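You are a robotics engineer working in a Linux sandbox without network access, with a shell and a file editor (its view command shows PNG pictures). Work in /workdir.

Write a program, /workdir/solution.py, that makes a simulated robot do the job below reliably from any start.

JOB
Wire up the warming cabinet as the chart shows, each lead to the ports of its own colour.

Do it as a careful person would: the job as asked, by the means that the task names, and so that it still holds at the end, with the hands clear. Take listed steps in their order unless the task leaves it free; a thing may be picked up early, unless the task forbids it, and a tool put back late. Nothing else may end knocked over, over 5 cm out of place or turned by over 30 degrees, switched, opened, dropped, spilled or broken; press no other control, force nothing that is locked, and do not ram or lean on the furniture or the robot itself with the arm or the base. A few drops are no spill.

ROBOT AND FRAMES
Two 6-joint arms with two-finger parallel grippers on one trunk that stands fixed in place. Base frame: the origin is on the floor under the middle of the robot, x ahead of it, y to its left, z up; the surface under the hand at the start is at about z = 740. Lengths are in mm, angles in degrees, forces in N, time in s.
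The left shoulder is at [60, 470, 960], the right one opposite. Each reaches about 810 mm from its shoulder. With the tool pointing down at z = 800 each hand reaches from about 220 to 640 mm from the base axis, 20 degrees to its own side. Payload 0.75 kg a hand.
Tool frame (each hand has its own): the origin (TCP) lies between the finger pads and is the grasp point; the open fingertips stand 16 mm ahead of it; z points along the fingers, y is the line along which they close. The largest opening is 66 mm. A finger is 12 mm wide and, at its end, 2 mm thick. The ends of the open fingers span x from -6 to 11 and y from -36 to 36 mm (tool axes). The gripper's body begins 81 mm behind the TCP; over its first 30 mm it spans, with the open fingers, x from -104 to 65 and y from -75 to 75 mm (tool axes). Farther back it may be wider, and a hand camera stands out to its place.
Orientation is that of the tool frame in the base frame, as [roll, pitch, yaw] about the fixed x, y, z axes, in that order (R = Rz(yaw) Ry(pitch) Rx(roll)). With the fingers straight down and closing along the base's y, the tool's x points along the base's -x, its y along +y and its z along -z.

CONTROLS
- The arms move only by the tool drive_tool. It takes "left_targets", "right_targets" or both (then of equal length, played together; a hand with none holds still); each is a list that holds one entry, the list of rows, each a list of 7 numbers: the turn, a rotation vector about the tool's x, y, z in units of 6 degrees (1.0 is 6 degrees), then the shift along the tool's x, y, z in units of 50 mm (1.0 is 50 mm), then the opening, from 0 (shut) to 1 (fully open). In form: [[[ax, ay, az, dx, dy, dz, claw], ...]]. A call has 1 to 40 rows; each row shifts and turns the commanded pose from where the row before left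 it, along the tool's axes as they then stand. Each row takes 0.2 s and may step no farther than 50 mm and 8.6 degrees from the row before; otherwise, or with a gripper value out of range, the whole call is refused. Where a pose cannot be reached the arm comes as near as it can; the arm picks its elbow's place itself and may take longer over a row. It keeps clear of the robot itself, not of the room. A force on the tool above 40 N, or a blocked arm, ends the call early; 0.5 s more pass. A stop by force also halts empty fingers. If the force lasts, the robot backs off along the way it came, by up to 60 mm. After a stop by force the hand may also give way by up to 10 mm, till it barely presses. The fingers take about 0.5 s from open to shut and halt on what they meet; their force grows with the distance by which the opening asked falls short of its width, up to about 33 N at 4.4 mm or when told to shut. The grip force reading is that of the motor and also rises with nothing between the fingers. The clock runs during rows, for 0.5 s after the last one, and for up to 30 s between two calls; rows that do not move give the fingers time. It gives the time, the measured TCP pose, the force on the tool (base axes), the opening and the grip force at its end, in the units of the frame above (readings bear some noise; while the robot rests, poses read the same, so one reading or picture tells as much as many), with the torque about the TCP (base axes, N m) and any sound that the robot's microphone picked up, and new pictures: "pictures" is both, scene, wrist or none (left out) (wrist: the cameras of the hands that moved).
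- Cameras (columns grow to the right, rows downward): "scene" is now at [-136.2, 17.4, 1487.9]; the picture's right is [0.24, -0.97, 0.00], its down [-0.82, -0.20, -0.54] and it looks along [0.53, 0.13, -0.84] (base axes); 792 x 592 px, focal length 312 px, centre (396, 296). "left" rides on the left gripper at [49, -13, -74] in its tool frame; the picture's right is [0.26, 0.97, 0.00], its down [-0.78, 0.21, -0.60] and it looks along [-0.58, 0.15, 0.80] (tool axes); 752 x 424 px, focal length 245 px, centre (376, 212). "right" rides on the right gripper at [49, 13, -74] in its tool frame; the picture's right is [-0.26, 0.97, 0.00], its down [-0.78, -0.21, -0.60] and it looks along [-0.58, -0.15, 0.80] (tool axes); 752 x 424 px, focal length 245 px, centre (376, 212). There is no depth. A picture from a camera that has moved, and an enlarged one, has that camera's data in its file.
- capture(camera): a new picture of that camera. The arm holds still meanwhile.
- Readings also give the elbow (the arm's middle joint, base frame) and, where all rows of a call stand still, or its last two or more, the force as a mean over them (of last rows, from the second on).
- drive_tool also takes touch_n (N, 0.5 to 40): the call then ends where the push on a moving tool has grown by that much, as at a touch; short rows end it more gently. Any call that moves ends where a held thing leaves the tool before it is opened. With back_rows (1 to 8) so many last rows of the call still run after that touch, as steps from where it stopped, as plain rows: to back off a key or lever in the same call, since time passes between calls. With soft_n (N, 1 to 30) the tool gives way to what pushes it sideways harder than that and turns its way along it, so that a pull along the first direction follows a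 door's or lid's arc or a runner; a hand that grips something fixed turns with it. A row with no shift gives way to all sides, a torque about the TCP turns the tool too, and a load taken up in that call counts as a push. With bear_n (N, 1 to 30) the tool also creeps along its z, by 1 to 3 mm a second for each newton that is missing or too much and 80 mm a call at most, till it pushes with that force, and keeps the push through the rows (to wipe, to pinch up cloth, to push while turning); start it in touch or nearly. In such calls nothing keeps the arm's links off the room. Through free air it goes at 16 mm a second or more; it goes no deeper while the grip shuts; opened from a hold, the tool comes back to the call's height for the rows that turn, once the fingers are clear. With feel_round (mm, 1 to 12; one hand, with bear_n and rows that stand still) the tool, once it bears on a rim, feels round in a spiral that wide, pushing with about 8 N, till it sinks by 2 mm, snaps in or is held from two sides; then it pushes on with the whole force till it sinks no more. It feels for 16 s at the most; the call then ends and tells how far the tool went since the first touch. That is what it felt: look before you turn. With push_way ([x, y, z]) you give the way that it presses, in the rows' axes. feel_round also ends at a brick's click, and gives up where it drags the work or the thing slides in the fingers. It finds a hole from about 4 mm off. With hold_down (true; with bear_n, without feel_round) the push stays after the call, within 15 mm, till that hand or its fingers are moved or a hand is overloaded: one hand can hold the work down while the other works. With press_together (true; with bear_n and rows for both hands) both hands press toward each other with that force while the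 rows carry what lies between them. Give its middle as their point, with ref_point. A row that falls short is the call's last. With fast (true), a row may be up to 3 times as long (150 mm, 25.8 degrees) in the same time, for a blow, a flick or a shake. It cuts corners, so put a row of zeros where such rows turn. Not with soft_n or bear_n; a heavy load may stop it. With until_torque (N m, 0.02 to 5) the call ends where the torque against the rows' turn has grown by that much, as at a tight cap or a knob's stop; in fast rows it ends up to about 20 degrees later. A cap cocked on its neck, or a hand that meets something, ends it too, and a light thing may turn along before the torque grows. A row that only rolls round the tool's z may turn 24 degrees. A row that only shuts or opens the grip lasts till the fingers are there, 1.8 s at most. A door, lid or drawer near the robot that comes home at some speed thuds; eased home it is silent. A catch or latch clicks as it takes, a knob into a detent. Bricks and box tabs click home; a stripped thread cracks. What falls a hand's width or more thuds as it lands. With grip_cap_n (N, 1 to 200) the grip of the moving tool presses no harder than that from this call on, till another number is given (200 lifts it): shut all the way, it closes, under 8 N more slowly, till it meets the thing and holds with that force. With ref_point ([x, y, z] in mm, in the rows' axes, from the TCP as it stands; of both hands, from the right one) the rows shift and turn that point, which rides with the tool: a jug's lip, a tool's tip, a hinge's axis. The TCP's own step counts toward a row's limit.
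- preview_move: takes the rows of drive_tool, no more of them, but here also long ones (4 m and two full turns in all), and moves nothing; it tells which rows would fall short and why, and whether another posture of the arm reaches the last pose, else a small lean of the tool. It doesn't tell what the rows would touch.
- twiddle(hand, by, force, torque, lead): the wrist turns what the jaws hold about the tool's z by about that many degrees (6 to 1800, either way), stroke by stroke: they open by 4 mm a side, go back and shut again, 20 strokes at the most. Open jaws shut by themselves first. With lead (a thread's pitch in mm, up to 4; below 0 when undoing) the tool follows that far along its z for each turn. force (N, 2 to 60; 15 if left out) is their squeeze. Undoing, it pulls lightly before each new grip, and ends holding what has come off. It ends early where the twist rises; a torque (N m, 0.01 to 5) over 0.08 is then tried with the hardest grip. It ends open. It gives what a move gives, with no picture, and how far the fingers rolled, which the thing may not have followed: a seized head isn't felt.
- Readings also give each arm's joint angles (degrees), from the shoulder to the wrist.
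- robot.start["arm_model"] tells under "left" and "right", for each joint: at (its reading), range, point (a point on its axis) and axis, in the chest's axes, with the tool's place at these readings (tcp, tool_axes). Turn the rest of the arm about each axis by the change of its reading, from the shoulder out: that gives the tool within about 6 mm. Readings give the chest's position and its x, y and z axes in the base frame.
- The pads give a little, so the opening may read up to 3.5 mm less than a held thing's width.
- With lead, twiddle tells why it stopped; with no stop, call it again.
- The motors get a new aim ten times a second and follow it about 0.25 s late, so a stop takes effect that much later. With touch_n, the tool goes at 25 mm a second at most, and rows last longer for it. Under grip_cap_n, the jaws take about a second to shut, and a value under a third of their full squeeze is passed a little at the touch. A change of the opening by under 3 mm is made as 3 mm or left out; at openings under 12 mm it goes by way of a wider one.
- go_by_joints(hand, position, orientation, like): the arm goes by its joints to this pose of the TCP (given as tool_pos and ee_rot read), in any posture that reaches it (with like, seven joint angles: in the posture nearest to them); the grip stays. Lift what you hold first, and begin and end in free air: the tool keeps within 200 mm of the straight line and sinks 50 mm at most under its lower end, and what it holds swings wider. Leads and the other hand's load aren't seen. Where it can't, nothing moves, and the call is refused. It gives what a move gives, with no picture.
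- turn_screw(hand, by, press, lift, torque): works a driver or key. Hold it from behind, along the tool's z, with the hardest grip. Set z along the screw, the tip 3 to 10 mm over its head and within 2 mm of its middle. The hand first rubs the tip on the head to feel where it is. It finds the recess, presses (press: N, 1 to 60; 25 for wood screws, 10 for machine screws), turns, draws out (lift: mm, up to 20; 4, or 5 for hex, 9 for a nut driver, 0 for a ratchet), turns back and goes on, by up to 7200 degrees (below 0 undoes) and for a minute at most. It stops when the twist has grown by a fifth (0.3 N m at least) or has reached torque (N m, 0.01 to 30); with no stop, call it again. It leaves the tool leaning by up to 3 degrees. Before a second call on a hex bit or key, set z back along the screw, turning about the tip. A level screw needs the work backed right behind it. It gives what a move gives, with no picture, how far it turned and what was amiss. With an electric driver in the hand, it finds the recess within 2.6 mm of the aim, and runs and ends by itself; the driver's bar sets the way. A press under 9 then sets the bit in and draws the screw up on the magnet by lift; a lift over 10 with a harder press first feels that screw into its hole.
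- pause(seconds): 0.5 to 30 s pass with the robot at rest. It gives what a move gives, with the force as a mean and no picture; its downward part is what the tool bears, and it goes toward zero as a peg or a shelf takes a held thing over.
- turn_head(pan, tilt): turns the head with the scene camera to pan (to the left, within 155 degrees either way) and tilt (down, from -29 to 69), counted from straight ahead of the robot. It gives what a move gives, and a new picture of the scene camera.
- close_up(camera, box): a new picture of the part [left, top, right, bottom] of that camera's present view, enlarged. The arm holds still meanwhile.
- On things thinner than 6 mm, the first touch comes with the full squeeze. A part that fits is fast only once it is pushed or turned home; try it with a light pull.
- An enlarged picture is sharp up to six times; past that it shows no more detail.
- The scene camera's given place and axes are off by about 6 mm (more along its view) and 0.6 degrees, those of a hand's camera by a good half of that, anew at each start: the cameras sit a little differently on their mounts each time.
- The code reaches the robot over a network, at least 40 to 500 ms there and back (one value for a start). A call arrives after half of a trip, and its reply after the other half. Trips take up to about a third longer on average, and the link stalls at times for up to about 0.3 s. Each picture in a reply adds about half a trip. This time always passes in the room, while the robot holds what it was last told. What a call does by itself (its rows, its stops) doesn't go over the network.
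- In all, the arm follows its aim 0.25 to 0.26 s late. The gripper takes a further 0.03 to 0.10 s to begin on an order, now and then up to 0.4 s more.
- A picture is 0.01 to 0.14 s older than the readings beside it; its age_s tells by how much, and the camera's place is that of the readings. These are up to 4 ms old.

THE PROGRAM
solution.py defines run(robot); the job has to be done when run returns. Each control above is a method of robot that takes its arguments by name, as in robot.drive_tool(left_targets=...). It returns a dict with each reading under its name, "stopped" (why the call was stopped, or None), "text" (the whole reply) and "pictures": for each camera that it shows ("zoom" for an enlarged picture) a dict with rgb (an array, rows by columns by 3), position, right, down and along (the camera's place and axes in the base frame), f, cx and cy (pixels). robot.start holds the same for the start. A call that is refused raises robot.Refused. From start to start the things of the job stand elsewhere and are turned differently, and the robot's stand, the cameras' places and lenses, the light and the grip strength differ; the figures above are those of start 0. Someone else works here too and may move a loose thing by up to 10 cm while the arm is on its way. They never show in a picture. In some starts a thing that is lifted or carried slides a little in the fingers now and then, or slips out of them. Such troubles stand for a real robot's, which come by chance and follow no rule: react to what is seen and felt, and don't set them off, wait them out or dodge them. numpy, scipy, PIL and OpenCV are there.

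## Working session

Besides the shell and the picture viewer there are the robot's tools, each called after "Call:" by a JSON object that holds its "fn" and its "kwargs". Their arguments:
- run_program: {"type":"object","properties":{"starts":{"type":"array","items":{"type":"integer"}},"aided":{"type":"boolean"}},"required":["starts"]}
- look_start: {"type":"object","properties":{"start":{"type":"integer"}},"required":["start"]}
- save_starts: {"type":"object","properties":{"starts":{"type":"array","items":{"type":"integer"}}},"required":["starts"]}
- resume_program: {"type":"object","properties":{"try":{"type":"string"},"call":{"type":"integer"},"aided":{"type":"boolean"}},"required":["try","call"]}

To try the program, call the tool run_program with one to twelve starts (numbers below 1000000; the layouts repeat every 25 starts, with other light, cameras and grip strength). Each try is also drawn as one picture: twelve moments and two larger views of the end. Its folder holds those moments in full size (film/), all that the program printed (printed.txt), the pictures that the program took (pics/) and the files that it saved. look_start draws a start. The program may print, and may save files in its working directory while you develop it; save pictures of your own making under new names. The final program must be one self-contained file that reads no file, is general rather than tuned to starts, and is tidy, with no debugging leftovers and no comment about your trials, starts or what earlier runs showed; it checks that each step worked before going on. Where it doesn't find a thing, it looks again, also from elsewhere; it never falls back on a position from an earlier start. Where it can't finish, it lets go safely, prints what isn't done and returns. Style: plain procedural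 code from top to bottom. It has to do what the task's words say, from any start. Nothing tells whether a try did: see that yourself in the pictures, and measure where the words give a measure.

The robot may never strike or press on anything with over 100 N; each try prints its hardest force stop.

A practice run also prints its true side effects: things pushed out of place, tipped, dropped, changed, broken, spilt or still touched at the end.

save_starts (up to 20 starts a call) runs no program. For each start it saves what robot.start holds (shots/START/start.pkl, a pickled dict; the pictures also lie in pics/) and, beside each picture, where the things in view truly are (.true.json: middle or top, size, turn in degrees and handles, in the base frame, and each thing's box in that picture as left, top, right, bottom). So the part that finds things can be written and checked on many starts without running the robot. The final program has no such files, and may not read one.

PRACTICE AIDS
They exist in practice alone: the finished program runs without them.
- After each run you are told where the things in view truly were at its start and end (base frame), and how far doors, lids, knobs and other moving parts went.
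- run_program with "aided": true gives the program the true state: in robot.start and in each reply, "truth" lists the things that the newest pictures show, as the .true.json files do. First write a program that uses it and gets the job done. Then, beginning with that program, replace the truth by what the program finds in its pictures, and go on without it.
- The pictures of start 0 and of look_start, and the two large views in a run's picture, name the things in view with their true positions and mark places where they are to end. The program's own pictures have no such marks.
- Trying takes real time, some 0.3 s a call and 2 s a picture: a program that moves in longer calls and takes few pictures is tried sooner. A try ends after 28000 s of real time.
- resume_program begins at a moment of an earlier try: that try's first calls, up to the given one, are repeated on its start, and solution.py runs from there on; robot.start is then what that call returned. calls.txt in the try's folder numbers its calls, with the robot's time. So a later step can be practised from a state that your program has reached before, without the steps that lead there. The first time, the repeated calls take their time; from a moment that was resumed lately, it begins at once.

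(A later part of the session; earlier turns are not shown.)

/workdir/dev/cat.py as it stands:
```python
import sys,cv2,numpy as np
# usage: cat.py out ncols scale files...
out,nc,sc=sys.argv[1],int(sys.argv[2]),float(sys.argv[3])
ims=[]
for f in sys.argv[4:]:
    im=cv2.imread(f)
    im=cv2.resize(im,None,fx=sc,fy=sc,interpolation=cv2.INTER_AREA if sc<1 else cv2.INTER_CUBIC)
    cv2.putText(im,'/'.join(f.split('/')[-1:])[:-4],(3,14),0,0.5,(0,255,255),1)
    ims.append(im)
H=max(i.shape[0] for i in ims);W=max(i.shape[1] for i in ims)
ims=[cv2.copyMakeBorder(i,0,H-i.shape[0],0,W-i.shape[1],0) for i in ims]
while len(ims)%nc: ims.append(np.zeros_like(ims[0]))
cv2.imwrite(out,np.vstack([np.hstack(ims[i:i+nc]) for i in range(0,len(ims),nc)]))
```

```bash
cd /workdir && for s in 14 17 24; do echo == $s; grep -n -E "^(PLAN|NOPLAN|RESULT|   #|grasp|seat)" runs/022_start$s/trace.txt | cut -c1-230; done
```

```text
== 14
55:PLAN red 0 left 30 0 0 1.31 [  38.71    1.53  130.55  143.65  -27.15 -124.71] way_to_port call 55
60:grasp 12.60 [-6.4  6.1  6.8]
89:   #89 drive_tool 124.90 ['heard: snap'] 
91:RESULT red 0 True
92:PLAN green 4 right 30 0 0 0.42 [ 63.03  27.64  90.47 -35.59  54.82  84.17] way_to_port call 97
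97:grasp 12.60 [ -5.6 -10.4   8.7]
99:RESULT green 4 False
100:PLAN blue 3 right 30 0 0 2.03 [ 63.33  44.46  60.32 -31.62  66.68  77.03] way_to_port call 116
105:grasp 12.60 [ -8.2 -15.6   6.7]
139:   #159 drive_tool 234.40 ['heard: snap'] 
141:RESULT blue 3 True
142:PLAN orange 2 left 30 0 0 1.19 [ 60.72  29.93  86.18 -33.72  48.92  71.5 ] way_to_port call 167
148:grasp 12.60 [-0.9  2.2  5.7]
174:   #200 drive_tool 295.30 ['heard: snap'] 
176:RESULT orange 2 True
177:PLAN red 1 left 30 0 0 0.46 [ 62.55  22.98  98.06 -36.83  53.81  91.32] way_to_port call 208
182:grasp 12.50 [-7.   9.3  4.3]
206:   #236 drive_tool 349.90 ['heard: snap'] 
208:RESULT red 1 True
209:PLAN blue 6 right 35 0 0 2.08 [ 33.12   0.21 134.83 -50.58  20.36  69.51] way_to_port call 244
214:grasp 12.30 [-4.8 -4.9  6.1]
239:   #273 drive_tool 405.40 ['heard: snap'] 
241:RESULT blue 6 True
242:PLAN green 4 right 40 0 0 3.16 [ 66.85  27.45  95.34 -50.14  54.07  98.78] way_to_port call 281
247:grasp 12.50 [-2.7 -7.1  5.5]
276:   #314 drive_tool 467.40 ['heard: snap'] 
278:RESULT green 4 True
283:PLAN orange 5 right 35 15 0 4.34 [ 30.68   4.9  128.74 -52.78  39.01  96.9 ] way_to_port call 336
286:RESULT orange 5 False
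291:PLAN orange 5 right 45 0 0 4.08 [ 37.34   9.6  128.17 115.06 -49.02 -59.31] way_to_port call 359
294:RESULT orange 5 False
295:PLAN orange 5 right 30 -15 0 5.62 [ 25.39   0.74 131.58 -40.25  29.68  68.67] way_to_port call 368
298:   #373 drive_tool 559.30 ['stopped in row 6 (right hand): the force on the tool passed its limit at 45 N (the readings are from after the stop); the commanded pose is now the measured one'] [[325.8, 472.7, 1056.1], [0.2, -19.
300:RESULT orange 5 False
305:PLAN orange 5 right 45 15 0 9.04 [ 35.43   6.38 133.02 107.95 -41.37 -61.37] way_to_port call 395
308:RESULT orange 5 False
309:PLAN orange 5 right 35 0 0 5.57 [ 24.73  -1.7  137.17 -52.88  21.61  74.08] way_to_port call 404
315:   #414 drive_tool 621.80 ['heard: pop'] 
317:grasp 12.60 [-7.1 -3.9  5. ]
343:   #438 drive_tool 657.80 ['heard: snap'] 
345:RESULT orange 5 True
347:seat [ 0.13  0.2  -0.23] 107.33 1.63 191.30 1.00
349:seat [-0.19 -0.2  -0.09] 108.21 0.97 193.73 1.00
351:seat [ 0.04  0.17 -0.31] 108.01 0.98 195.42 1.00
353:seat [-0.06 -0.37 -0.88] 106.41 0.04 186.27 1.00
355:seat [ 0.13 -0.07 -0.72] 107.95 0.43 176.95 1.00
357:seat [ 0.24 -0.01 -0.35] 106.34 -0.18 186.79 1.00
359:seat [ 0.3  -0.48 -1.49] 115.68 1.44 32.38 1.00
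361:seat [ 0.61 -0.05 -1.17] 132.25 4.95 38.57 1.00
363:seat [ 0.3  -1.02 -0.9 ] 112.70 -2.40 31.22 0.84
365:seat [ 0.32  0.35 -0.31] 107.31 1.64 201.58 1.00
367:seat [-0.04  0.03  0.09] 108.82 0.26 171.91 1.00
369:seat [-0.07  0.01 -0.39] 107.98 1.00 191.50 1.00
371:seat [ 0.06 -0.25 -0.59] 107.52 -0.00 188.93 1.00
373:seat [ 0.03 -0.17 -0.6 ] 108.65 0.45 183.25 1.00
375:seat [ 0.11 -0.07 -0.38] 106.34 -0.13 187.32 1.00
377:seat [ 0.39 -0.36 -1.27] 116.44 -2.64 19.02 0.66
379:seat [ 0.62 -0.02 -1.14] 130.63 5.26 37.66 1.00
381:seat [ 0.1  -0.95 -1.16] 114.06 -2.35 24.89 0.82
383:seat [ 0.19  0.29 -0.24] 107.29 1.64 199.87 1.00
385:seat [-0.16 -0.15 -0.09] 106.61 0.97 195.61 1.00
387:seat [-0.09  0.08 -0.43] 107.45 1.00 190.93 1.00
389:seat [ 0.01 -0.16 -0.6 ] 108.63 -0.31 175.47 1.00
391:seat [ 0.04  0.04 -0.58] 108.03 0.42 173.41 1.00
393:seat [ 0.18  0.08 -0.42] 106.38 -0.13 189.64 1.00
395:seat [ 0.3  -0.42 -1.28] 115.84 -1.65 24.43 0.95
397:seat [ 0.51  0.02 -1.26] 129.92 4.88 42.42 1.00
399:seat [ 0.21 -0.79 -0.74] 113.45 -2.51 32.32 0.79
== 17
55:PLAN green 4 right 30 0 0 0.42 [ 60.27  20.74 102.15 -35.7   49.19  83.23] way_to_port call 59
60:grasp 12.40 [1.1 5.3 5. ]
91:   #95 drive_tool 120.70 ['heard: snap'] 
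93:RESULT green 4 True
94:PLAN blue 3 right 30 0 0 1.21 [ 61.07  38.74  70.81 -31.61  68.46  89.04] way_to_port call 103
100:grasp 12.40 [ -4.4 -10.    2.9]
127:   #137 drive_tool 177.90 ['heard: snap'] 
129:RESULT blue 3 True
134:PLAN orange 2 right 30 0 0 1.31 [ 68.06  39.83  68.79 -30.33  62.41  76.01] way_to_port call 150
139:grasp 12.40 [-4.  -7.4  3.1]
171:   #187 drive_tool 250.50 ['heard: snap'] 
173:RESULT orange 2 True
174:PLAN red 0 left 10 0 0 8.22 [ 43.13   5.94 118.95  -7.44  47.43  43.38] way_to_bench call 195
179:grasp 12.40 [-4.4  1.6  3.9]
192:RESULT red 0 False
193:PLAN red 1 left 30 0 0 1.28 [ 68.47  24.83  95.16 -33.87  57.54  93.79] way_to_port call 221
198:grasp 12.40 [ 0.9 -4.1  4.9]
236:   #266 drive_tool 366.90 ['heard: snap'] 
238:RESULT red 1 True
239:PLAN red 0 left 20 0 0 10.32 [ 49.72  15.69 106.63 -20.29  46.71  63.35] way_to_bench call 274
244:grasp 12.40 [-7.   7.5  6.7]
254:RESULT red 0 False
255:PLAN orange 5 right 30 0 0 2.79 [ 18.11 -10.09 144.55 -30.91  21.91  48.47] way_to_port call 297
260:grasp 12.70 [-5.9 -3.2  4.2]
285:   #326 drive_tool 453.40 ['heard: snap'] 
287:RESULT orange 5 True
288:PLAN blue 6 right 40 0 0 11.56 [ 45.22 -11.77 151.91 111.77 -32.21 -68.65] way_to_bench call 334
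295:grasp 12.40 [-0.3  2.8  1.1]
308:RESULT blue 6 False
309:PLAN blue 6 right 50 0 0 13.28 [ 23.73  -6.3  154.51  56.68 -23.43 -34.88] way_to_bench call 362
314:grasp 12.40 [-1.8  0.7  9.1]
324:RESULT blue 6 False
325:PLAN red 0 left 30 0 0 12.43 [ 54.33  15.27 110.66 -36.8   45.43  85.64] way_to_bench call 385
330:grasp 12.40 [-1.4  0.5  7.7]
340:RESULT red 0 False
341:PLAN blue 6 right 30 0 0 16.51 [ 17.25  -7.38 141.67 -29.91  21.77  46.82] way_to_bench call 408
346:grasp 12.40 [-7.7 -2.9  5.2]
356:RESULT blue 6 False
357:PLAN blue 6 right 50 0 0 18.28 [ 23.91  -6.27 154.47  56.45 -23.35 -34.77] way_to_bench call 431
363:grasp 12.40 [-5.7 -2.4  4.7]
373:RESULT blue 6 False
374:PLAN red 0 left 10 0 0 14.28 [46.21 18.84 99.84 -8.47 55.29 56.05] way_to_bench call 455
379:grasp 12.40 [-0.4  0.   7.3]
389:RESULT red 0 False
390:PLAN blue 6 right 40 -20 0 19.56 [ 29.33  -3.78 143.24 112.1  -31.51 -70.47] way_to_bench call 478
395:grasp 12.70 [-6.5 -3.   8.3]
406:RESULT blue 6 False
407:PLAN red 0 left 40 0 0 15.51 [ 58.55  14.87 116.29 -54.57  43.78 102.39] way_to_bench call 504
412:grasp 12.40 [-4.5  7.3  6.5]
422:RESULT red 0 False
423:PLAN blue 6 right 20 0 0 20.64 [ 14.35  -4.   134.07 -10.64  33.14  25.69] way_to_bench call 529
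428:grasp 12.40 [ 1.1 -0.6  2.6]
438:RESULT blue 6 False
439:PLAN red 0 left 10 -20 0 17.16 [ 44.8   17.39 102.12  -5.29  51.77  32.6 ] way_to_bench call 552
445:grasp 11.70 [-6.   7.   3.9]
456:RESULT red 0 False
457:PLAN red 0 left 20 0 0 18.34 [ 50.05  16.31 105.67 -21.06  48.61  68.5 ] way_to_bench call 577
464:grasp 12.40 [ 1.3 -2.8  3.8]
474:RESULT red 0 False
475:PLAN blue 6 right 40 0 0 22.08 [ 20.41  -8.51 148.64 100.18 -13.72 -81.06] way_to_bench call 602
480:grasp 12.40 [-6.4 -2.2 10.2]
490:RESULT blue 6 False
491:PLAN blue 6 right 50 20 0 23.36 [  5.89  -7.38 155.76 -23.87 -17.57  16.79] way_to_bench call 625
497:grasp 12.00 [-3.6 -2.1  4. ]
508:RESULT blue 6 False
509:PLAN red 0 left 10 20 0 19.38 [46.88 20.44 97.28 -9.93 59.5  76.93] way_to_bench call 650
514:grasp 12.00 [-4.2  3.6  3.8]
526:RESULT red 0 False
528:seat [ 0.43 -0.19 -0.66] 136.80 -1.05 16.84 0.07
530:seat [ 0.57  0.09 -0.35] 137.12 1.09 27.07 0.00
532:seat [ 0.51  0.02 -0.71] 136.22 3.06 21.59 0.00
534:seat [ 0.18 -0.03 -0.04] 107.61 -0.25 190.55 1.00
536:seat [-0.26  0.07 -0.12] 107.21 0.22 187.43 1.00
538:seat [-0.54  0.02 -0.74] 108.78 1.02 187.81 1.00
540:seat [-0.42  0.11 -0.1 ] 108.12 0.57 178.63 1.00
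542:seat [-0.22  0.22 -0.25] 108.50 1.63 207.24 1.00
544:seat [ 0.14  0.07 -0.51] 136.56 1.53 33.23 0.00
546:seat [ 0.29  0.14 -0.52] 138.25 1.68 31.36 0.00
548:seat [ 0.13 -0.03 -0.4 ] 136.84 3.41 33.84 0.00
550:seat [ 0.45 -0.05 -0.61] 136.70 -1.19 27.23 0.07
552:seat [ 0.39 -0.01 -0.23] 137.36 1.52 24.48 0.00
554:seat [ 0.69  0.21 -0.56] 136.16 3.64 22.44 0.00
556:seat [ 0.23 -0.25  0.07] 107.55 0.21 193.62 1.00
558:seat [-0.35  0.29 -0.32] 107.65 0.20 196.14 1.00
560:seat [-0.42 -0.12 -0.42] 109.34 1.02 179.13 1.00
562:seat [-0.55  0.32 -0.11] 108.07 0.57 172.67 1.00
564:seat [-0.22  0.04 -0.07] 107.34 1.60 190.93 1.00
566:seat [ 0.03  0.32 -0.62] 137.22 1.49 31.50 0.00
568:seat [ 0.21  0.22 -0.54] 138.30 1.79 27.64 0.00
570:seat [ 0.21  0.   -0.23] 136.66 3.22 32.75 0.00
572:seat [ 0.36 -0.03 -0.6 ] 135.70 -1.07 28.47 0.05
574:seat [ 0.58  0.02 -0.33] 137.42 0.77 29.81 0.00
576:seat [ 0.58  0.11 -0.75] 136.23 3.34 25.25 0.00
578:seat [ 0.17 -0.23 -0.2 ] 107.12 -0.17 187.98 1.00
580:seat [-0.28  0.3  -0.23] 108.33 0.22 180.19 1.00
582:seat [-0.54  0.16 -0.88] 109.58 1.02 187.73 1.00
584:seat [-0.45  0.27 -0.26] 108.19 0.60 176.12 1.00
586:seat [-0.17  0.15 -0.3 ] 108.56 1.60 193.36 1.00
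588:seat [ 0.23  0.22 -0.62] 136.95 1.44 35.27 0.00
590:seat [ 0.15  0.25 -0.32] 137.22 1.77 31.51 0.00
592:seat [0.26 0.16 0.04] 135.82 3.10 28.48 0.00
== 24
56:PLAN green 4 right 30 0 0 0.70 [ 55.1   35.89  76.08 -32.07  55.47  74.42] way_to_port call 57
61:grasp 12.60 [-4.9 -5.6  4.5]
63:RESULT green 4 False
64:PLAN red 0 left 10 0 0 8.36 [ 36.26   6.51 118.39 -14.11  51.98  72.94] way_to_bench call 76
69:grasp 12.60 [ 1.2 -2.2  3.3]
84:RESULT red 0 False
85:PLAN blue 6 right 30 0 -15 1.46 [ 41.74  -3.09 136.33 -44.58  37.86  91.45] way_to_port call 104
90:grasp 12.20 [-4.2 -3.8  6.8]
118:   #136 drive_tool 168.40 ['heard: snap'] 
120:RESULT blue 6 True
121:PLAN orange 5 right 30 0 0 2.26 [ 23.33  -9.4  143.48 -35.    23.1   56.93] way_to_port call 144
126:grasp 12.20 [ 0.2 -1.3  4.3]
154:   #176 drive_tool 221.20 ['heard: snap'] 
156:RESULT orange 5 True
157:PLAN blue 3 right 30 0 15 1.69 [ 60.08  36.28  75.44 -28.53  50.22  61.51] way_to_port call 184
162:grasp 12.20 [ -4.8 -11.1   4.7]
164:RESULT blue 3 False
165:PLAN red 1 left 30 0 0 0.97 [ 51.51  31.55  83.83 -35.39  65.4   95.86] way_to_port call 203
170:grasp 12.60 [-6.4  9.1  5.5]
200:   #239 drive_tool 304.40 ['heard: snap'] 
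202:RESULT red 1 True
203:PLAN red 0 left 20 0 0 10.25 [ 40.66  16.44 105.76 -21.23  44.13  50.82] way_to_bench call 247
208:grasp 12.60 [ 1.9 -2.8  8. ]
218:RESULT red 0 False
219:PLAN green 4 right 40 0 0 3.13 [ 60.01  31.53  88.26 -49.15  49.2   91.68] way_to_port call 270
224:grasp 12.60 [-5.  -9.6  5.5]
252:   #302 drive_tool 388.10 ['heard: snap'] 
254:RESULT green 4 True
255:PLAN blue 3 right 40 0 0 3.84 [ 62.61  33.1   85.5  -46.59  42.2   79.76] way_to_port call 310
260:grasp 12.60 [ -4.7 -10.4   6.9]
285:   #339 drive_tool 437.30 ['heard: snap'] 
287:RESULT blue 3 True
288:PLAN orange 2 left 30 0 -15 2.11 [ 54.45  38.59  71.21 -33.7   60.88  76.33] way_to_port call 347
292:   #355 drive_tool 458.10 ['stopped in row 4 (left hand): the force on the tool passed its limit at 40 N (the readings are from after the stop); the commanded pose is now the measured one'] [[460.7, 66.0, 803.2], [55.1, 45.8, 
294:RESULT orange 2 False
295:PLAN orange 2 left 40 0 0 4.37 [ 57.84  38.51  75.59 -46.89  59.5   89.15] way_to_port call 363
298:RESULT orange 2 False
299:PLAN red 0 left 30 0 0 12.36 [ 44.76  14.94 111.47 -39.11  39.14  72.81] way_to_bench call 374
304:grasp 12.20 [-7.   6.4  5.1]
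314:RESULT red 0 False
315:PLAN orange 2 left 30 -15 -15 6.85 [ 52.82  34.15  79.23 -31.87  49.93  62.4 ] way_to_port call 397
319:   #405 drive_tool 525.20 ['stopped in row 4 (left hand): the force on the tool passed its limit at 43 N (the readings are from after the stop); the commanded pose is now the measured one'] [[459.3, 70.1, 800.4], [53.4, 42.2, 
321:RESULT orange 2 False
322:PLAN red 0 left 10 0 0 14.22 [ 37.52  20.21  97.97 -10.69  54.77  44.99] way_to_bench call 413
327:grasp 12.20 [-8.7  7.   3.4]
337:RESULT red 0 False
338:PLAN orange 2 left 30 0 -15 8.17 [ 54.56  38.96  70.55 -33.74  61.73  77.26] way_to_port call 436
344:   #446 drive_tool 583.00 ['stopped in row 4 (left hand): the force on the tool passed its limit at 41 N (the readings are from after the stop); the commanded pose is now the measured one'] [[464.7, 66.0, 802.4], [54.7, 45.9, 
346:RESULT orange 2 False
347:PLAN red 0 left 40 0 0 15.47 [ 48.68  14.45 117.26 -60.35  37.02  94.92] way_to_bench call 454
354:grasp 12.20 [-6.6  6.1  9.1]
364:RESULT red 0 False
365:PLAN orange 2 left 30 15 0 9.32 [ 55.25  44.17  60.93 -33.46  72.6   87.43] way_to_port call 479
372:RESULT orange 2 False
373:PLAN red 0 left 10 -20 0 17.10 [36.15 19.56 99.01 -6.59 52.05 19.24] way_to_bench call 495
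380:grasp 11.90 [-2.4  2.  -0.9]
391:RESULT red 0 False
392:PLAN orange 2 left 20 0 0 10.82 [ 50.76  39.98  65.74 -21.13  64.76  62.55] way_to_bench call 521
399:RESULT orange 2 False
400:PLAN red 0 left 20 0 0 18.28 [ 41.24  16.89 105.06 -22.46  45.76  56.24] way_to_bench call 539
409:grasp 12.20 [ 6.3 -4.6 -2. ]
419:RESULT red 0 False
420:PLAN orange 2 left 40 -15 -15 11.20 [ 55.8   32.83  85.95 -48.77  45.28  79.83] way_to_port call 566
423:   #573 drive_tool 754.90 ['heard: pop'] 
426:grasp 11.90 [-8.7 12.3  8.4]
456:   #603 drive_tool 795.30 ['heard: snap'] 
458:RESULT orange 2 True
459:PLAN red 1 left 40 0 0 5.41 [ 61.43  50.67  52.66 -43.29  77.94  93.63] way_to_port call 611
466:   #622 drive_tool 821.50 ['stopped in row 3 (left hand): the force on the tool passed its limit at 40 N (the readings are from after the stop); the commanded pose is now the measured one'] [[449.7, 28.0, 778.8], [61.9, 60.9, 
468:RESULT red 1 False
472:PLAN red 1 right 30 0 15 6.52 [ 57.22  49.    51.81 -20.06  55.84  42.49] way_to_port call 635
480:RESULT red 1 False
481:PLAN red 1 left 30 -15 0 7.73 [ 57.51  42.73  63.67 -32.77  63.68  74.13] way_to_port call 652
490:grasp 11.90 [-1.2  1.9  6.7]
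524:   #698 drive_tool 923.40 ['heard: snap'] 
526:RESULT red 1 True
527:PLAN red 0 left 50 0 0 19.58 [ 55.76  23.79 108.09 116.33 -60.37 -61.81] way_to_bench call 706
534:grasp 12.60 [-4.4  4.9  4.5]
546:RESULT red 0 False
548:seat [-0.25  0.12 -0.57] 135.65 -1.77 17.25 0.11
550:seat [-0.26 -0.51 -0.57] 137.36 1.60 34.16 0.00
552:seat [-0.15  0.54 -0.21] 136.29 2.97 28.47 0.00
554:seat [ 0.01 -0.1   0.35] 106.67 0.26 177.18 1.00
556:seat [ 0.08  0.   -0.23] 106.91 2.15 180.12 1.00
558:seat [ 0.25 -0.39 -0.42] 109.05 1.40 177.62 1.00
560:seat [ 0.15  0.04 -0.3 ] 106.09 -0.19 170.21 1.00
562:seat [ 0.4  -0.34 -0.55] 106.11 0.59 181.13 1.00
564:seat [ 0.27 -0.45 -0.78] 105.14 1.14 191.83 1.00
566:seat [-0.31  0.09 -0.55] 136.78 -0.69 17.70 0.04
568:seat [-0.29 -0.46 -0.58] 138.10 1.49 41.40 0.00
570:seat [-0.24  0.35 -0.25] 136.77 3.11 31.78 0.00
572:seat [0.06 0.06 0.25] 105.99 0.27 180.44 1.00
574:seat [ 0.12 -0.23 -0.3 ] 106.82 2.15 187.62 1.00
576:seat [ 0.15 -0.18 -0.73] 109.56 1.40 177.84 1.00
578:seat [ 0.11 -0.   -0.31] 106.18 0.46 179.18 1.00
580:seat [ 0.31 -0.05 -0.39] 105.67 0.58 182.05 1.00
582:seat [ 0.54 -0.23 -0.67] 105.66 1.13 188.01 1.00
584:seat [-0.23  0.12 -0.29] 136.22 -1.45 21.07 0.09
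586:seat [-0.25 -0.19 -0.45] 137.96 1.50 42.01 0.00
588:seat [-0.17  0.58 -0.17] 136.13 3.11 30.08 0.00
590:seat [-0.01 -0.04  0.28] 106.25 0.29 180.76 1.00
592:seat [ 0.11 -0.16 -0.09] 106.94 2.16 179.69 1.00
594:seat [ 0.24 -0.36 -0.45] 108.96 1.42 178.10 1.00
596:seat [ 0.08  0.12 -0.32] 105.55 0.47 183.59 1.00
598:seat [ 0.56 -0.22 -0.53] 105.70 0.58 181.57 1.00
600:seat [ 0.35 -0.32 -0.74] 105.20 1.15 192.58 1.00
```

```bash
cd /workdir && sed -n 92,100p runs/022_start14/trace.txt | cut -c1-250; echo; sed -n 279,346p runs/022_start14/trace.txt | cut -c1-400; echo ======; sed -n 56,84p runs/022_start24/trace.txt | cut -c1-250; sed -n 157,165p runs/022_start24/trace.txt| cut -c1-250;  sed -n 288,298p runs/022_start24/trace.txt| cut -c1-450; sed -n 420,426p runs/022_start24/trace.txt| cut -c1-450
```

```text
PLAN green 4 right 30 0 0 0.42 [ 63.03  27.64  90.47 -35.59  54.82  84.17] way_to_port call 97
view 18 call 101
lying [370.61 -73.34 746.99] [-2.92  0.64] 247.02 expected [372.41 -71.62 747.8 ]
settle [ 1.2  -1.56  0.7 ]
settle [0.43 0.46 0.15]
grasp 12.60 [ -5.6 -10.4   8.7]
carry [1.5  2.19 8.84] [ 4.3  9.9 -8.4]
RESULT green 4 False
PLAN blue 3 right 30 0 0 2.03 [ 63.33  44.46  60.32 -31.62  66.68  77.03] way_to_port call 116

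view 34 call 325
view 35 call 328
view 36 call 331
view 37 call 335
PLAN orange 5 right 35 15 0 4.34 [ 30.68   4.9  128.74 -52.78  39.01  96.9 ] way_to_port call 336
view 38 call 340
lying [ 429.07 -394.34  739.05] [-69.54  -3.83] 25.06 expected [ 425.44 -372.8   747.  ]
RESULT orange 5 False
view 39 call 348
view 40 call 351
view 41 call 354
view 42 call 358
PLAN orange 5 right 45 0 0 4.08 [ 37.34   9.6  128.17 115.06 -49.02 -59.31] way_to_port call 359
view 43 call 363
lying [ 416.33 -372.99  747.9 ] [-1.12 -0.03] 242.68 expected [ 424.63 -373.01  747.  ]
RESULT orange 5 False
PLAN orange 5 right 30 -15 0 5.62 [ 25.39   0.74 131.58 -40.25  29.68  68.67] way_to_port call 368
view 44 call 372
lying [ 416.47 -373.35  748.22] [-1.13  0.09] 209.31 expected [ 417.7  -373.93  747.91]
   #373 drive_tool 559.30 ['stopped in row 6 (right hand): the force on the tool passed its limit at 45 N (the readings are from after the stop); the commanded pose is now the measured one'] [[325.8, 472.7, 1056.1], [0.2, -19.7, 0.0, 111.0, -1.0, 85.5, -3.2], [0.6, -0.4, 1.6], [421.7, -364.6, 802.3], [26.6, 16.0, 0.0, 134.5, -80.8, 20.0, 116.1], [-1.8, 1.2, 2.6]]
settle [ -8.19  -6.2  -24.07]
RESULT orange 5 False
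view 45 call 384
view 46 call 387
view 47 call 390
view 48 call 394
PLAN orange 5 right 45 15 0 9.04 [ 35.43   6.38 133.02 107.95 -41.37 -61.37] way_to_port call 395
view 49 call 399
lying [ 424.23 -370.59  748.63] [-48.07 -30.11] 17.86 expected [ 425.74 -373.43  747.  ]
RESULT orange 5 False
PLAN orange 5 right 35 0 0 5.57 [ 24.73  -1.7  137.17 -52.88  21.61  74.08] way_to_port call 404
view 50 call 410
lying [ 416.77 -373.12  748.27] [-1.36 -0.01] 229.48 expected [ 415.07 -374.31  747.91]
settle [-0.07  3.07 -0.83]
settle [-0.04  2.35  0.11]
settle [ 0.04  1.9  -0.13]
   #414 drive_tool 621.80 ['heard: pop'] 
settle [ 0.17 -1.51 -1.29]
grasp 12.60 [-7.1 -3.9  5. ]
carry [-0.74 -2.1   0.99] [ 5.7  3.  -9.1]
carry [-1.24 -1.53  0.32] [ 7.5  3.9 -8.6]
carry [ 0.79 -3.11  1.54] [ 8.5  3.2 -7.2]
view 51 call 419
held [ 5.34  0.2  11.44] [  1.61 -35.23] 149.11
carry [ 0.95 -2.2   2.65] [-7.5 -4.5  3.5]
carry [ 0.57 -1.62 -0.22] [-0.2 -0.8 -5.3]
carry [ 0.94 -1.24  0.96] [-4.9 -6.7  3.7]
carry [ 1.45 -0.18  0.32] [-6.3 -7.2  1.9]
carry [0.24 0.88 0.86] [1.5 1.5 4.4]
carry [-0.42 -1.43 -0.14] [-3.2 -4.6  4.3]
settle [ 0.41 -0.43  1.4 ]
view 52 call 427
held [ 5.2   0.15 11.67] [  1.2  -35.16] 141.10
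port [ 450.2  -295.03  780.61] [ 0.68  0.15 -0.06] 144.22
line -9.00 [-9.43  0.72 -0.92]
line -5.00 [-4.41  0.08 -0.49]
line -1.50 [-0.26  0.21  0.09]
push 0.00 [1.04 0.12 0.2 ] [-10.3  -5.3   6. ] 12.50
push 1.20 [2.22 0.06 0.23] [-13.7  -5.5   6.4] 12.50
push 2.52 [2.52 0.01 0.23] [-15.6  -6.4   8.8] 12.50
push 4.72 [4.12 0.16 0.02] [-18.1  -6.7   6.9] 12.50
push 5.62 [ 4.41  0.24 -0.13] [-19.3  -6.5  10.3] 12.50
push 7.84 [ 5.41  0.04 -0.42] [-24.   -7.5  10. ] 12.50
push 9.34 [ 7.71  0.02 -0.11] [-19.7  -7.6   7.8] 12.50
   #438 drive_tool 657.80 ['heard: snap'] 
push 9.53 [ 9.63  0.21 -0.1 ] [-24.9  -9.5   9. ] 12.50
RESULT orange 5 True
view 53 call 449
======
PLAN green 4 right 30 0 0 0.70 [ 55.1   35.89  76.08 -32.07  55.47  74.42] way_to_port call 57
view 16 call 61
lying [452.19 -63.33 748.03] [-0.68  0.69] 251.04 expected [454.19 -63.77 747.97]
settle [-0.53  0.31  0.51]
settle [ 0.21  1.33 -0.02]
grasp 12.60 [-4.9 -5.6  4.5]
carry [ 2.56  2.39 10.36] [ 6.8  9.6 -8.7]
RESULT green 4 False
PLAN red 0 left 10 0 0 8.36 [ 36.26   6.51 118.39 -14.11  51.98  72.94] way_to_bench call 76
view 17 call 80
lying [355.93 286.15 747.87] [30.54 -0.87] 222.65 expected [358.81 284.79 747.99]
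settle [-1.1   0.52 -1.14]
settle [-0.08 -0.12 -0.21]
grasp 12.60 [ 1.2 -2.2  3.3]
carry [-0.11  0.57 -1.7 ] [-2.   1.2 -8.4]
carry [ 0.42  0.67 -0.09] [-2.5  1.3 -7.6]
carry [0.54 0.89 0.14] [-2.3  0.9 -7.2]
view 18 call 87
held [ 6.52  0.1  10.7 ] [-0.66 -9.54] 140.39
carry [ 1.05 -1.65  1.56] [-6.9  4.8  2.8]
carry [ 0.53 -1.68  0.93] [-8.6  7.3  1.6]
carry [ 0.76 -1.27  0.74] [-9.   6.6  1.7]
carry [-0.68 -0.56  1.39] [-9.6  8.1  1.2]
carry [ 1.95 -0.93  1.78] [-7.6  6.1  3.3]
carry [ 0.81 -0.54  1.19] [-8.6  7.1  1.9]
carry [0.11 1.72 1.24] [ 2.1 -0.5  4.4]
carry [0.25 0.73 0.5 ] [ 3.5 -2.7  3.6]
carry [ 0.36  0.66 -0.44] [ 2.4 -2.   4.2]
RESULT red 0 False
PLAN blue 3 right 30 0 15 1.69 [ 60.08  36.28  75.44 -28.53  50.22  61.51] way_to_port call 184
view 25 call 188
lying [411.92  -8.57 747.88] [17.09  0.39] 242.61 expected [414.67  -8.41 747.7 ]
settle [0.37 0.68 1.92]
settle [-0.01  1.    0.35]
grasp 12.20 [ -4.8 -11.1   4.7]
carry [2.19 2.8  8.64] [ 7.1 13.  -8.2]
RESULT blue 3 False
PLAN red 1 left 30 0 0 0.97 [ 51.51  31.55  83.83 -35.39  65.4   95.86] way_to_port call 203
PLAN orange 2 left 30 0 -15 2.11 [ 54.45  38.59  71.21 -33.7   60.88  76.33] way_to_port call 347
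view 37 call 353
lying [454.73  68.96 747.9 ] [10.64  1.11] 148.39 expected [457.05  68.99 747.93]
settle [ -1.06   5.44 -23.4 ]
   #355 drive_tool 458.10 ['stopped in row 4 (left hand): the force on the tool passed its limit at 40 N (the readings are from after the stop); the commanded pose is now the measured one'] [[460.7, 66.0, 803.2], [55.1, 45.8, 0.0, 75.4, -39.4, 50.4, 84.5], [-4.5, 2.4, 5.6], [313.4, -473.2, 1054.8], [1.0, -19.8, 0.0, 111.4, -2.2, 88.8, 4.5], [-3.0, 0.0, -2.2]]
settle [ -0.8    5.22 -24.38]
RESULT orange 2 False
PLAN orange 2 left 40 0 0 4.37 [ 57.84  38.51  75.59 -46.89  59.5   89.15] way_to_port call 363
view 38 call 369
lying [486.31  82.24 721.99] [ 7.13 13.92] 133.24 expected [456.68  68.78 747.93]
RESULT orange 2 False
PLAN orange 2 left 40 -15 -15 11.20 [ 55.8   32.83  85.95 -48.77  45.28  79.83] way_to_port call 566
view 53 call 572
lying [454.45  69.52 748.44] [12.23 -0.25] 232.06 expected [457.44  69.76 747.93]
   #573 drive_tool 754.90 ['heard: pop'] 
settle [ 0.94 -0.07  3.1 ]
settle [ 0.28 -1.06  0.71]
grasp 11.90 [-8.7 12.3  8.4]
```

```bash
cd /workdir && grep -h "^carry" runs/022_start*/trace.txt | python -c "
import sys,re,numpy as np
A=np.array([[float(x) for x in re.findall(r'-?\d+\.?\d*',l)] for l in sys.stdin])
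n=np.linalg.norm(A[:,:3],axis=1)
print(len(A),np.percentile(n,[50,90,95,99,100]))
np.set_printoptions(precision=1,suppress=True)
print(A[n>7])
"; ls runs/022_start14 | grep map; ls runs/022_start17 | grep map;  ls runs/022_start24 | grep map
```

```text
699 [ 1.6601506   4.56599708  5.77508837  8.54043065 15.15421064]
[[  3.9   2.5  10.7   9.3  13.   -7.6]
 [  2.8   2.8  13.1   7.1  12.1  -8.1]
 [  0.9  -2.7   6.5  -6.1  13.6   3. ]
 [  1.5   2.2   8.8   4.3   9.9  -8.4]
 [ -3.4  -2.7  -6.7   5.2   4.   -9.6]
 [  0.6   3.    7.3   4.4  10.5  -8.9]
 [  1.6   2.8   6.7   5.    7.5  -7.7]
 [  1.2   5.3   6.5   1.1   3.7  -6.8]
 [  1.8  -2.    8.1   9.7 -12.2  -8.9]
 [  2.5  -1.7   7.3   9.1 -13.6  -7.3]
 [  3.   -3.2   6.   -0.4   0.8  -7.8]
 [  1.6   1.4   6.7   2.9   3.7  -6.5]
 [ -3.4  -1.7  -6.7   6.1   1.7  -9. ]
 [ -2.2  -2.2  -6.9   7.8   2.8  -6.5]
 [  2.5   3.4   9.7   7.9  10.9  -6.9]
 [  2.4  -1.5   6.5   3.7  -7.1  -7.1]
 [  1.9   5.   14.2   9.3  16.3  -6.8]
 [  2.3  -0.1   6.6   3.7  -7.2  -8.3]
 [  2.6   2.4  10.4   6.8   9.6  -8.7]
 [  2.2   2.8   8.6   7.1  13.   -8.2]
 [  2.7  -1.2   7.6  -8.7   8.    1.9]]
map01.jpg
map02.jpg
map03.jpg
map04.jpg
map05.jpg
map06.jpg
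map07.jpg
map08.jpg
map09.jpg
map10.jpg
map11.jpg
map12.jpg
map13.jpg
map14.jpg
map15.jpg
map16.jpg
map17.jpg
map18.jpg
map19.jpg
map20.jpg
map21.jpg
map22.jpg
map23.jpg
map24.jpg
map25.jpg
map26.jpg
map27.jpg
map28.jpg
map01.jpg
map02.jpg
map03.jpg
map04.jpg
map05.jpg
map06.jpg
map07.jpg
map08.jpg
map09.jpg
map10.jpg
map11.jpg
map12.jpg
map13.jpg
map14.jpg
map15.jpg
map16.jpg
map17.jpg
map18.jpg
map19.jpg
map20.jpg
map21.jpg
map22.jpg
map23.jpg
map24.jpg
map25.jpg
map01.jpg
map02.jpg
map03.jpg
map04.jpg
map05.jpg
map06.jpg
map07.jpg
map08.jpg
map09.jpg
map10.jpg
map11.jpg
map12.jpg
map13.jpg
map14.jpg
map15.jpg
map16.jpg
map17.jpg
map18.jpg
map19.jpg
map20.jpg
map21.jpg
map22.jpg
map23.jpg
map24.jpg
map25.jpg
map26.jpg
map27.jpg
map28.jpg
map29.jpg
```

```bash
cd /workdir && for s in 17 24; do grep "^offsets" runs/022_start$s/trace.txt | awk '{a[$2]=$0} END{for(k in a)print a[k]}' | cut -c1-420; done; python dev/cat.py /tmp/a.png 1 0.6 runs/022_start14/map01.jpg runs/022_start14/map06.jpg runs/022_start14/map08.jpg
```

```text
offsets left [ 1.14  0.13 -0.38 -1.07  0.55  1.3 ] 14 0.34 {0: ([440.58, 165.09, 780.82,  -0.29]), 1: ([438.01,  10.44, 780.47,  -0.64]), 2: ([437.65, -39.35, 780.19,  -0.72]), 3: ([437.29, -89.27, 780.02,  -0.76])}
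offsets right [ 0.62  0.08 -0.35 -0.3  -1.63 -0.42] 11 0.52 {1: ([447.45,  18.14, 779.91,   0.36]), 2: ([448.47, -31.81, 779.63,   0.23]), 3: ([449.15, -81.57, 779.75,   0.27]), 4: ([ 449.01, -131.65,  779.92,    0.37]), 5: ([ 451.22, -341.64,  779.39,    0.52]), 6: ([ 452.  , -401.78,  779.08,    0.52])}
offsets left [ 0.21 -0.24 -0.12  2.38  0.43  2.71] 14 0.32 {0: ([491.51, 211.74, 780.99,  -0.36]), 1: ([488.  ,  56.67, 780.93,  -0.57]), 2: ([487.68,   6.61, 780.62,  -0.6 ]), 3: ([487.2 , -43.68, 780.45,  -0.67])}
offsets right [-0.78 -0.15 -0.27  1.75 -1.13 -4.31] 11 0.44 {1: ([502.78,  64.97, 780.81,  -0.1 ]), 3: ([503.47, -35.03, 780.62,   0.08]), 4: ([502.5 , -85.  , 780.88,  -0.  ]), 5: ([ 501.69, -295.  ,  781.45,   -0.3 ]), 6: ([ 501.94, -354.84,  781.11,   -0.15])}
```

View /tmp/a.png

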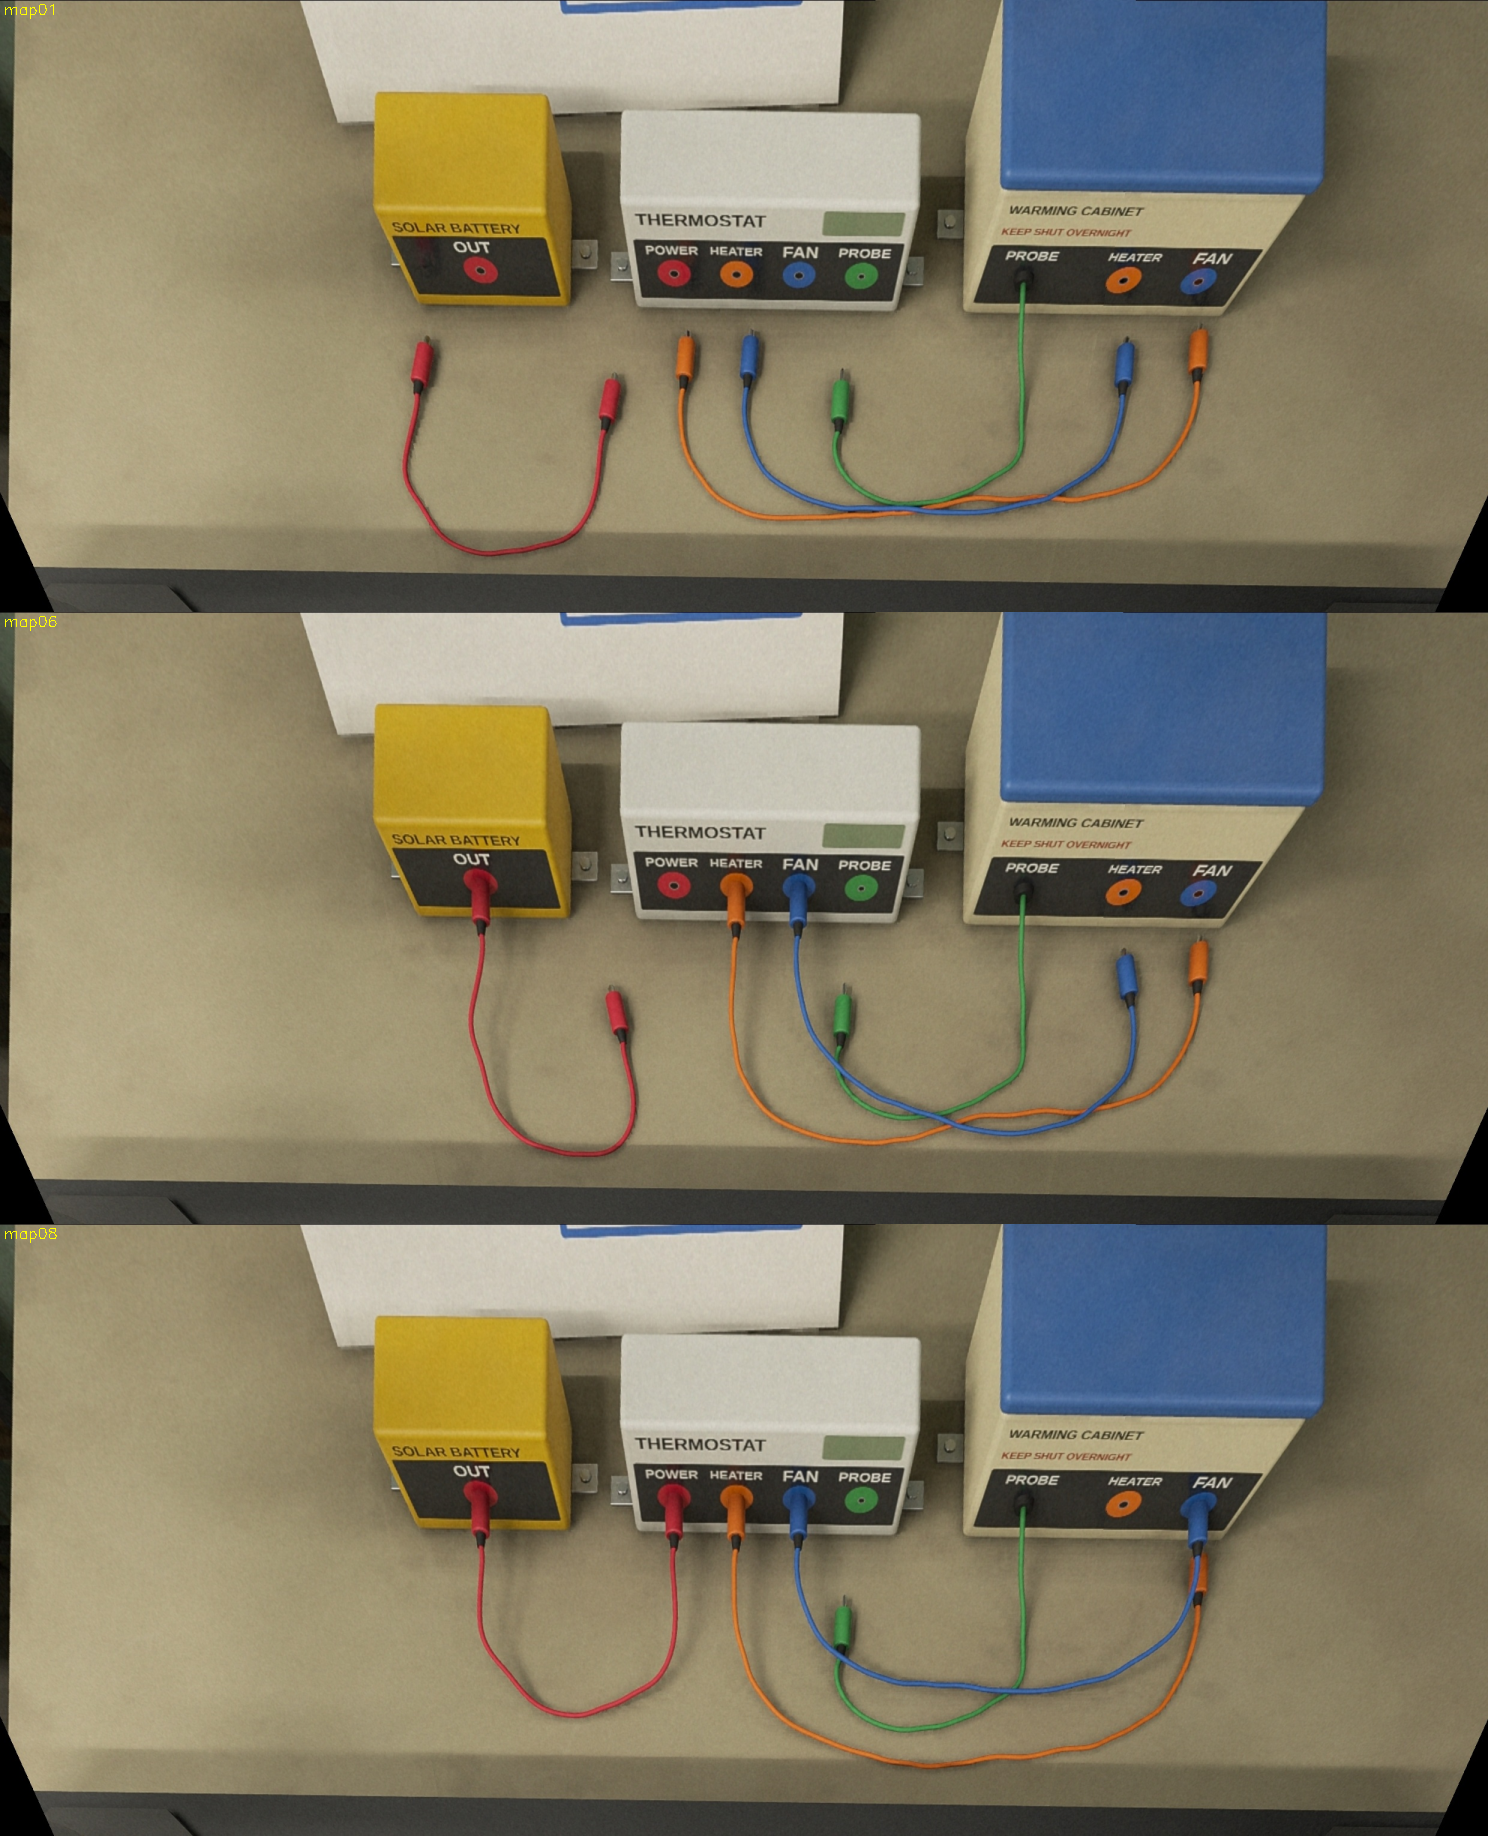

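```bash
cd /workdir && sed -n 356,364p runs/022_start14/trace.txt | cut -c1-100; python dev/cat.py /tmp/a.png 3 0.6 runs/022_start14/v059.png runs/022_start14/v060.png runs/022_start14/v061.png runs/022_start14/v050.png runs/022_start14/v038.png runs/022_start14/v049.png runs/022_start24/v037.png runs/022_start24/v038.png runs/022_start24/v053.png
```

```text
view 58 call 467
seat [ 0.24 -0.01 -0.35] 106.34 -0.18 186.79 1.00
view 59 call 470
seat [ 0.3  -0.48 -1.49] 115.68 1.44 32.38 1.00
view 60 call 473
seat [ 0.61 -0.05 -1.17] 132.25 4.95 38.57 1.00
view 61 call 476
seat [ 0.3  -1.02 -0.9 ] 112.70 -2.40 31.22 0.84
view 62 call 484
```

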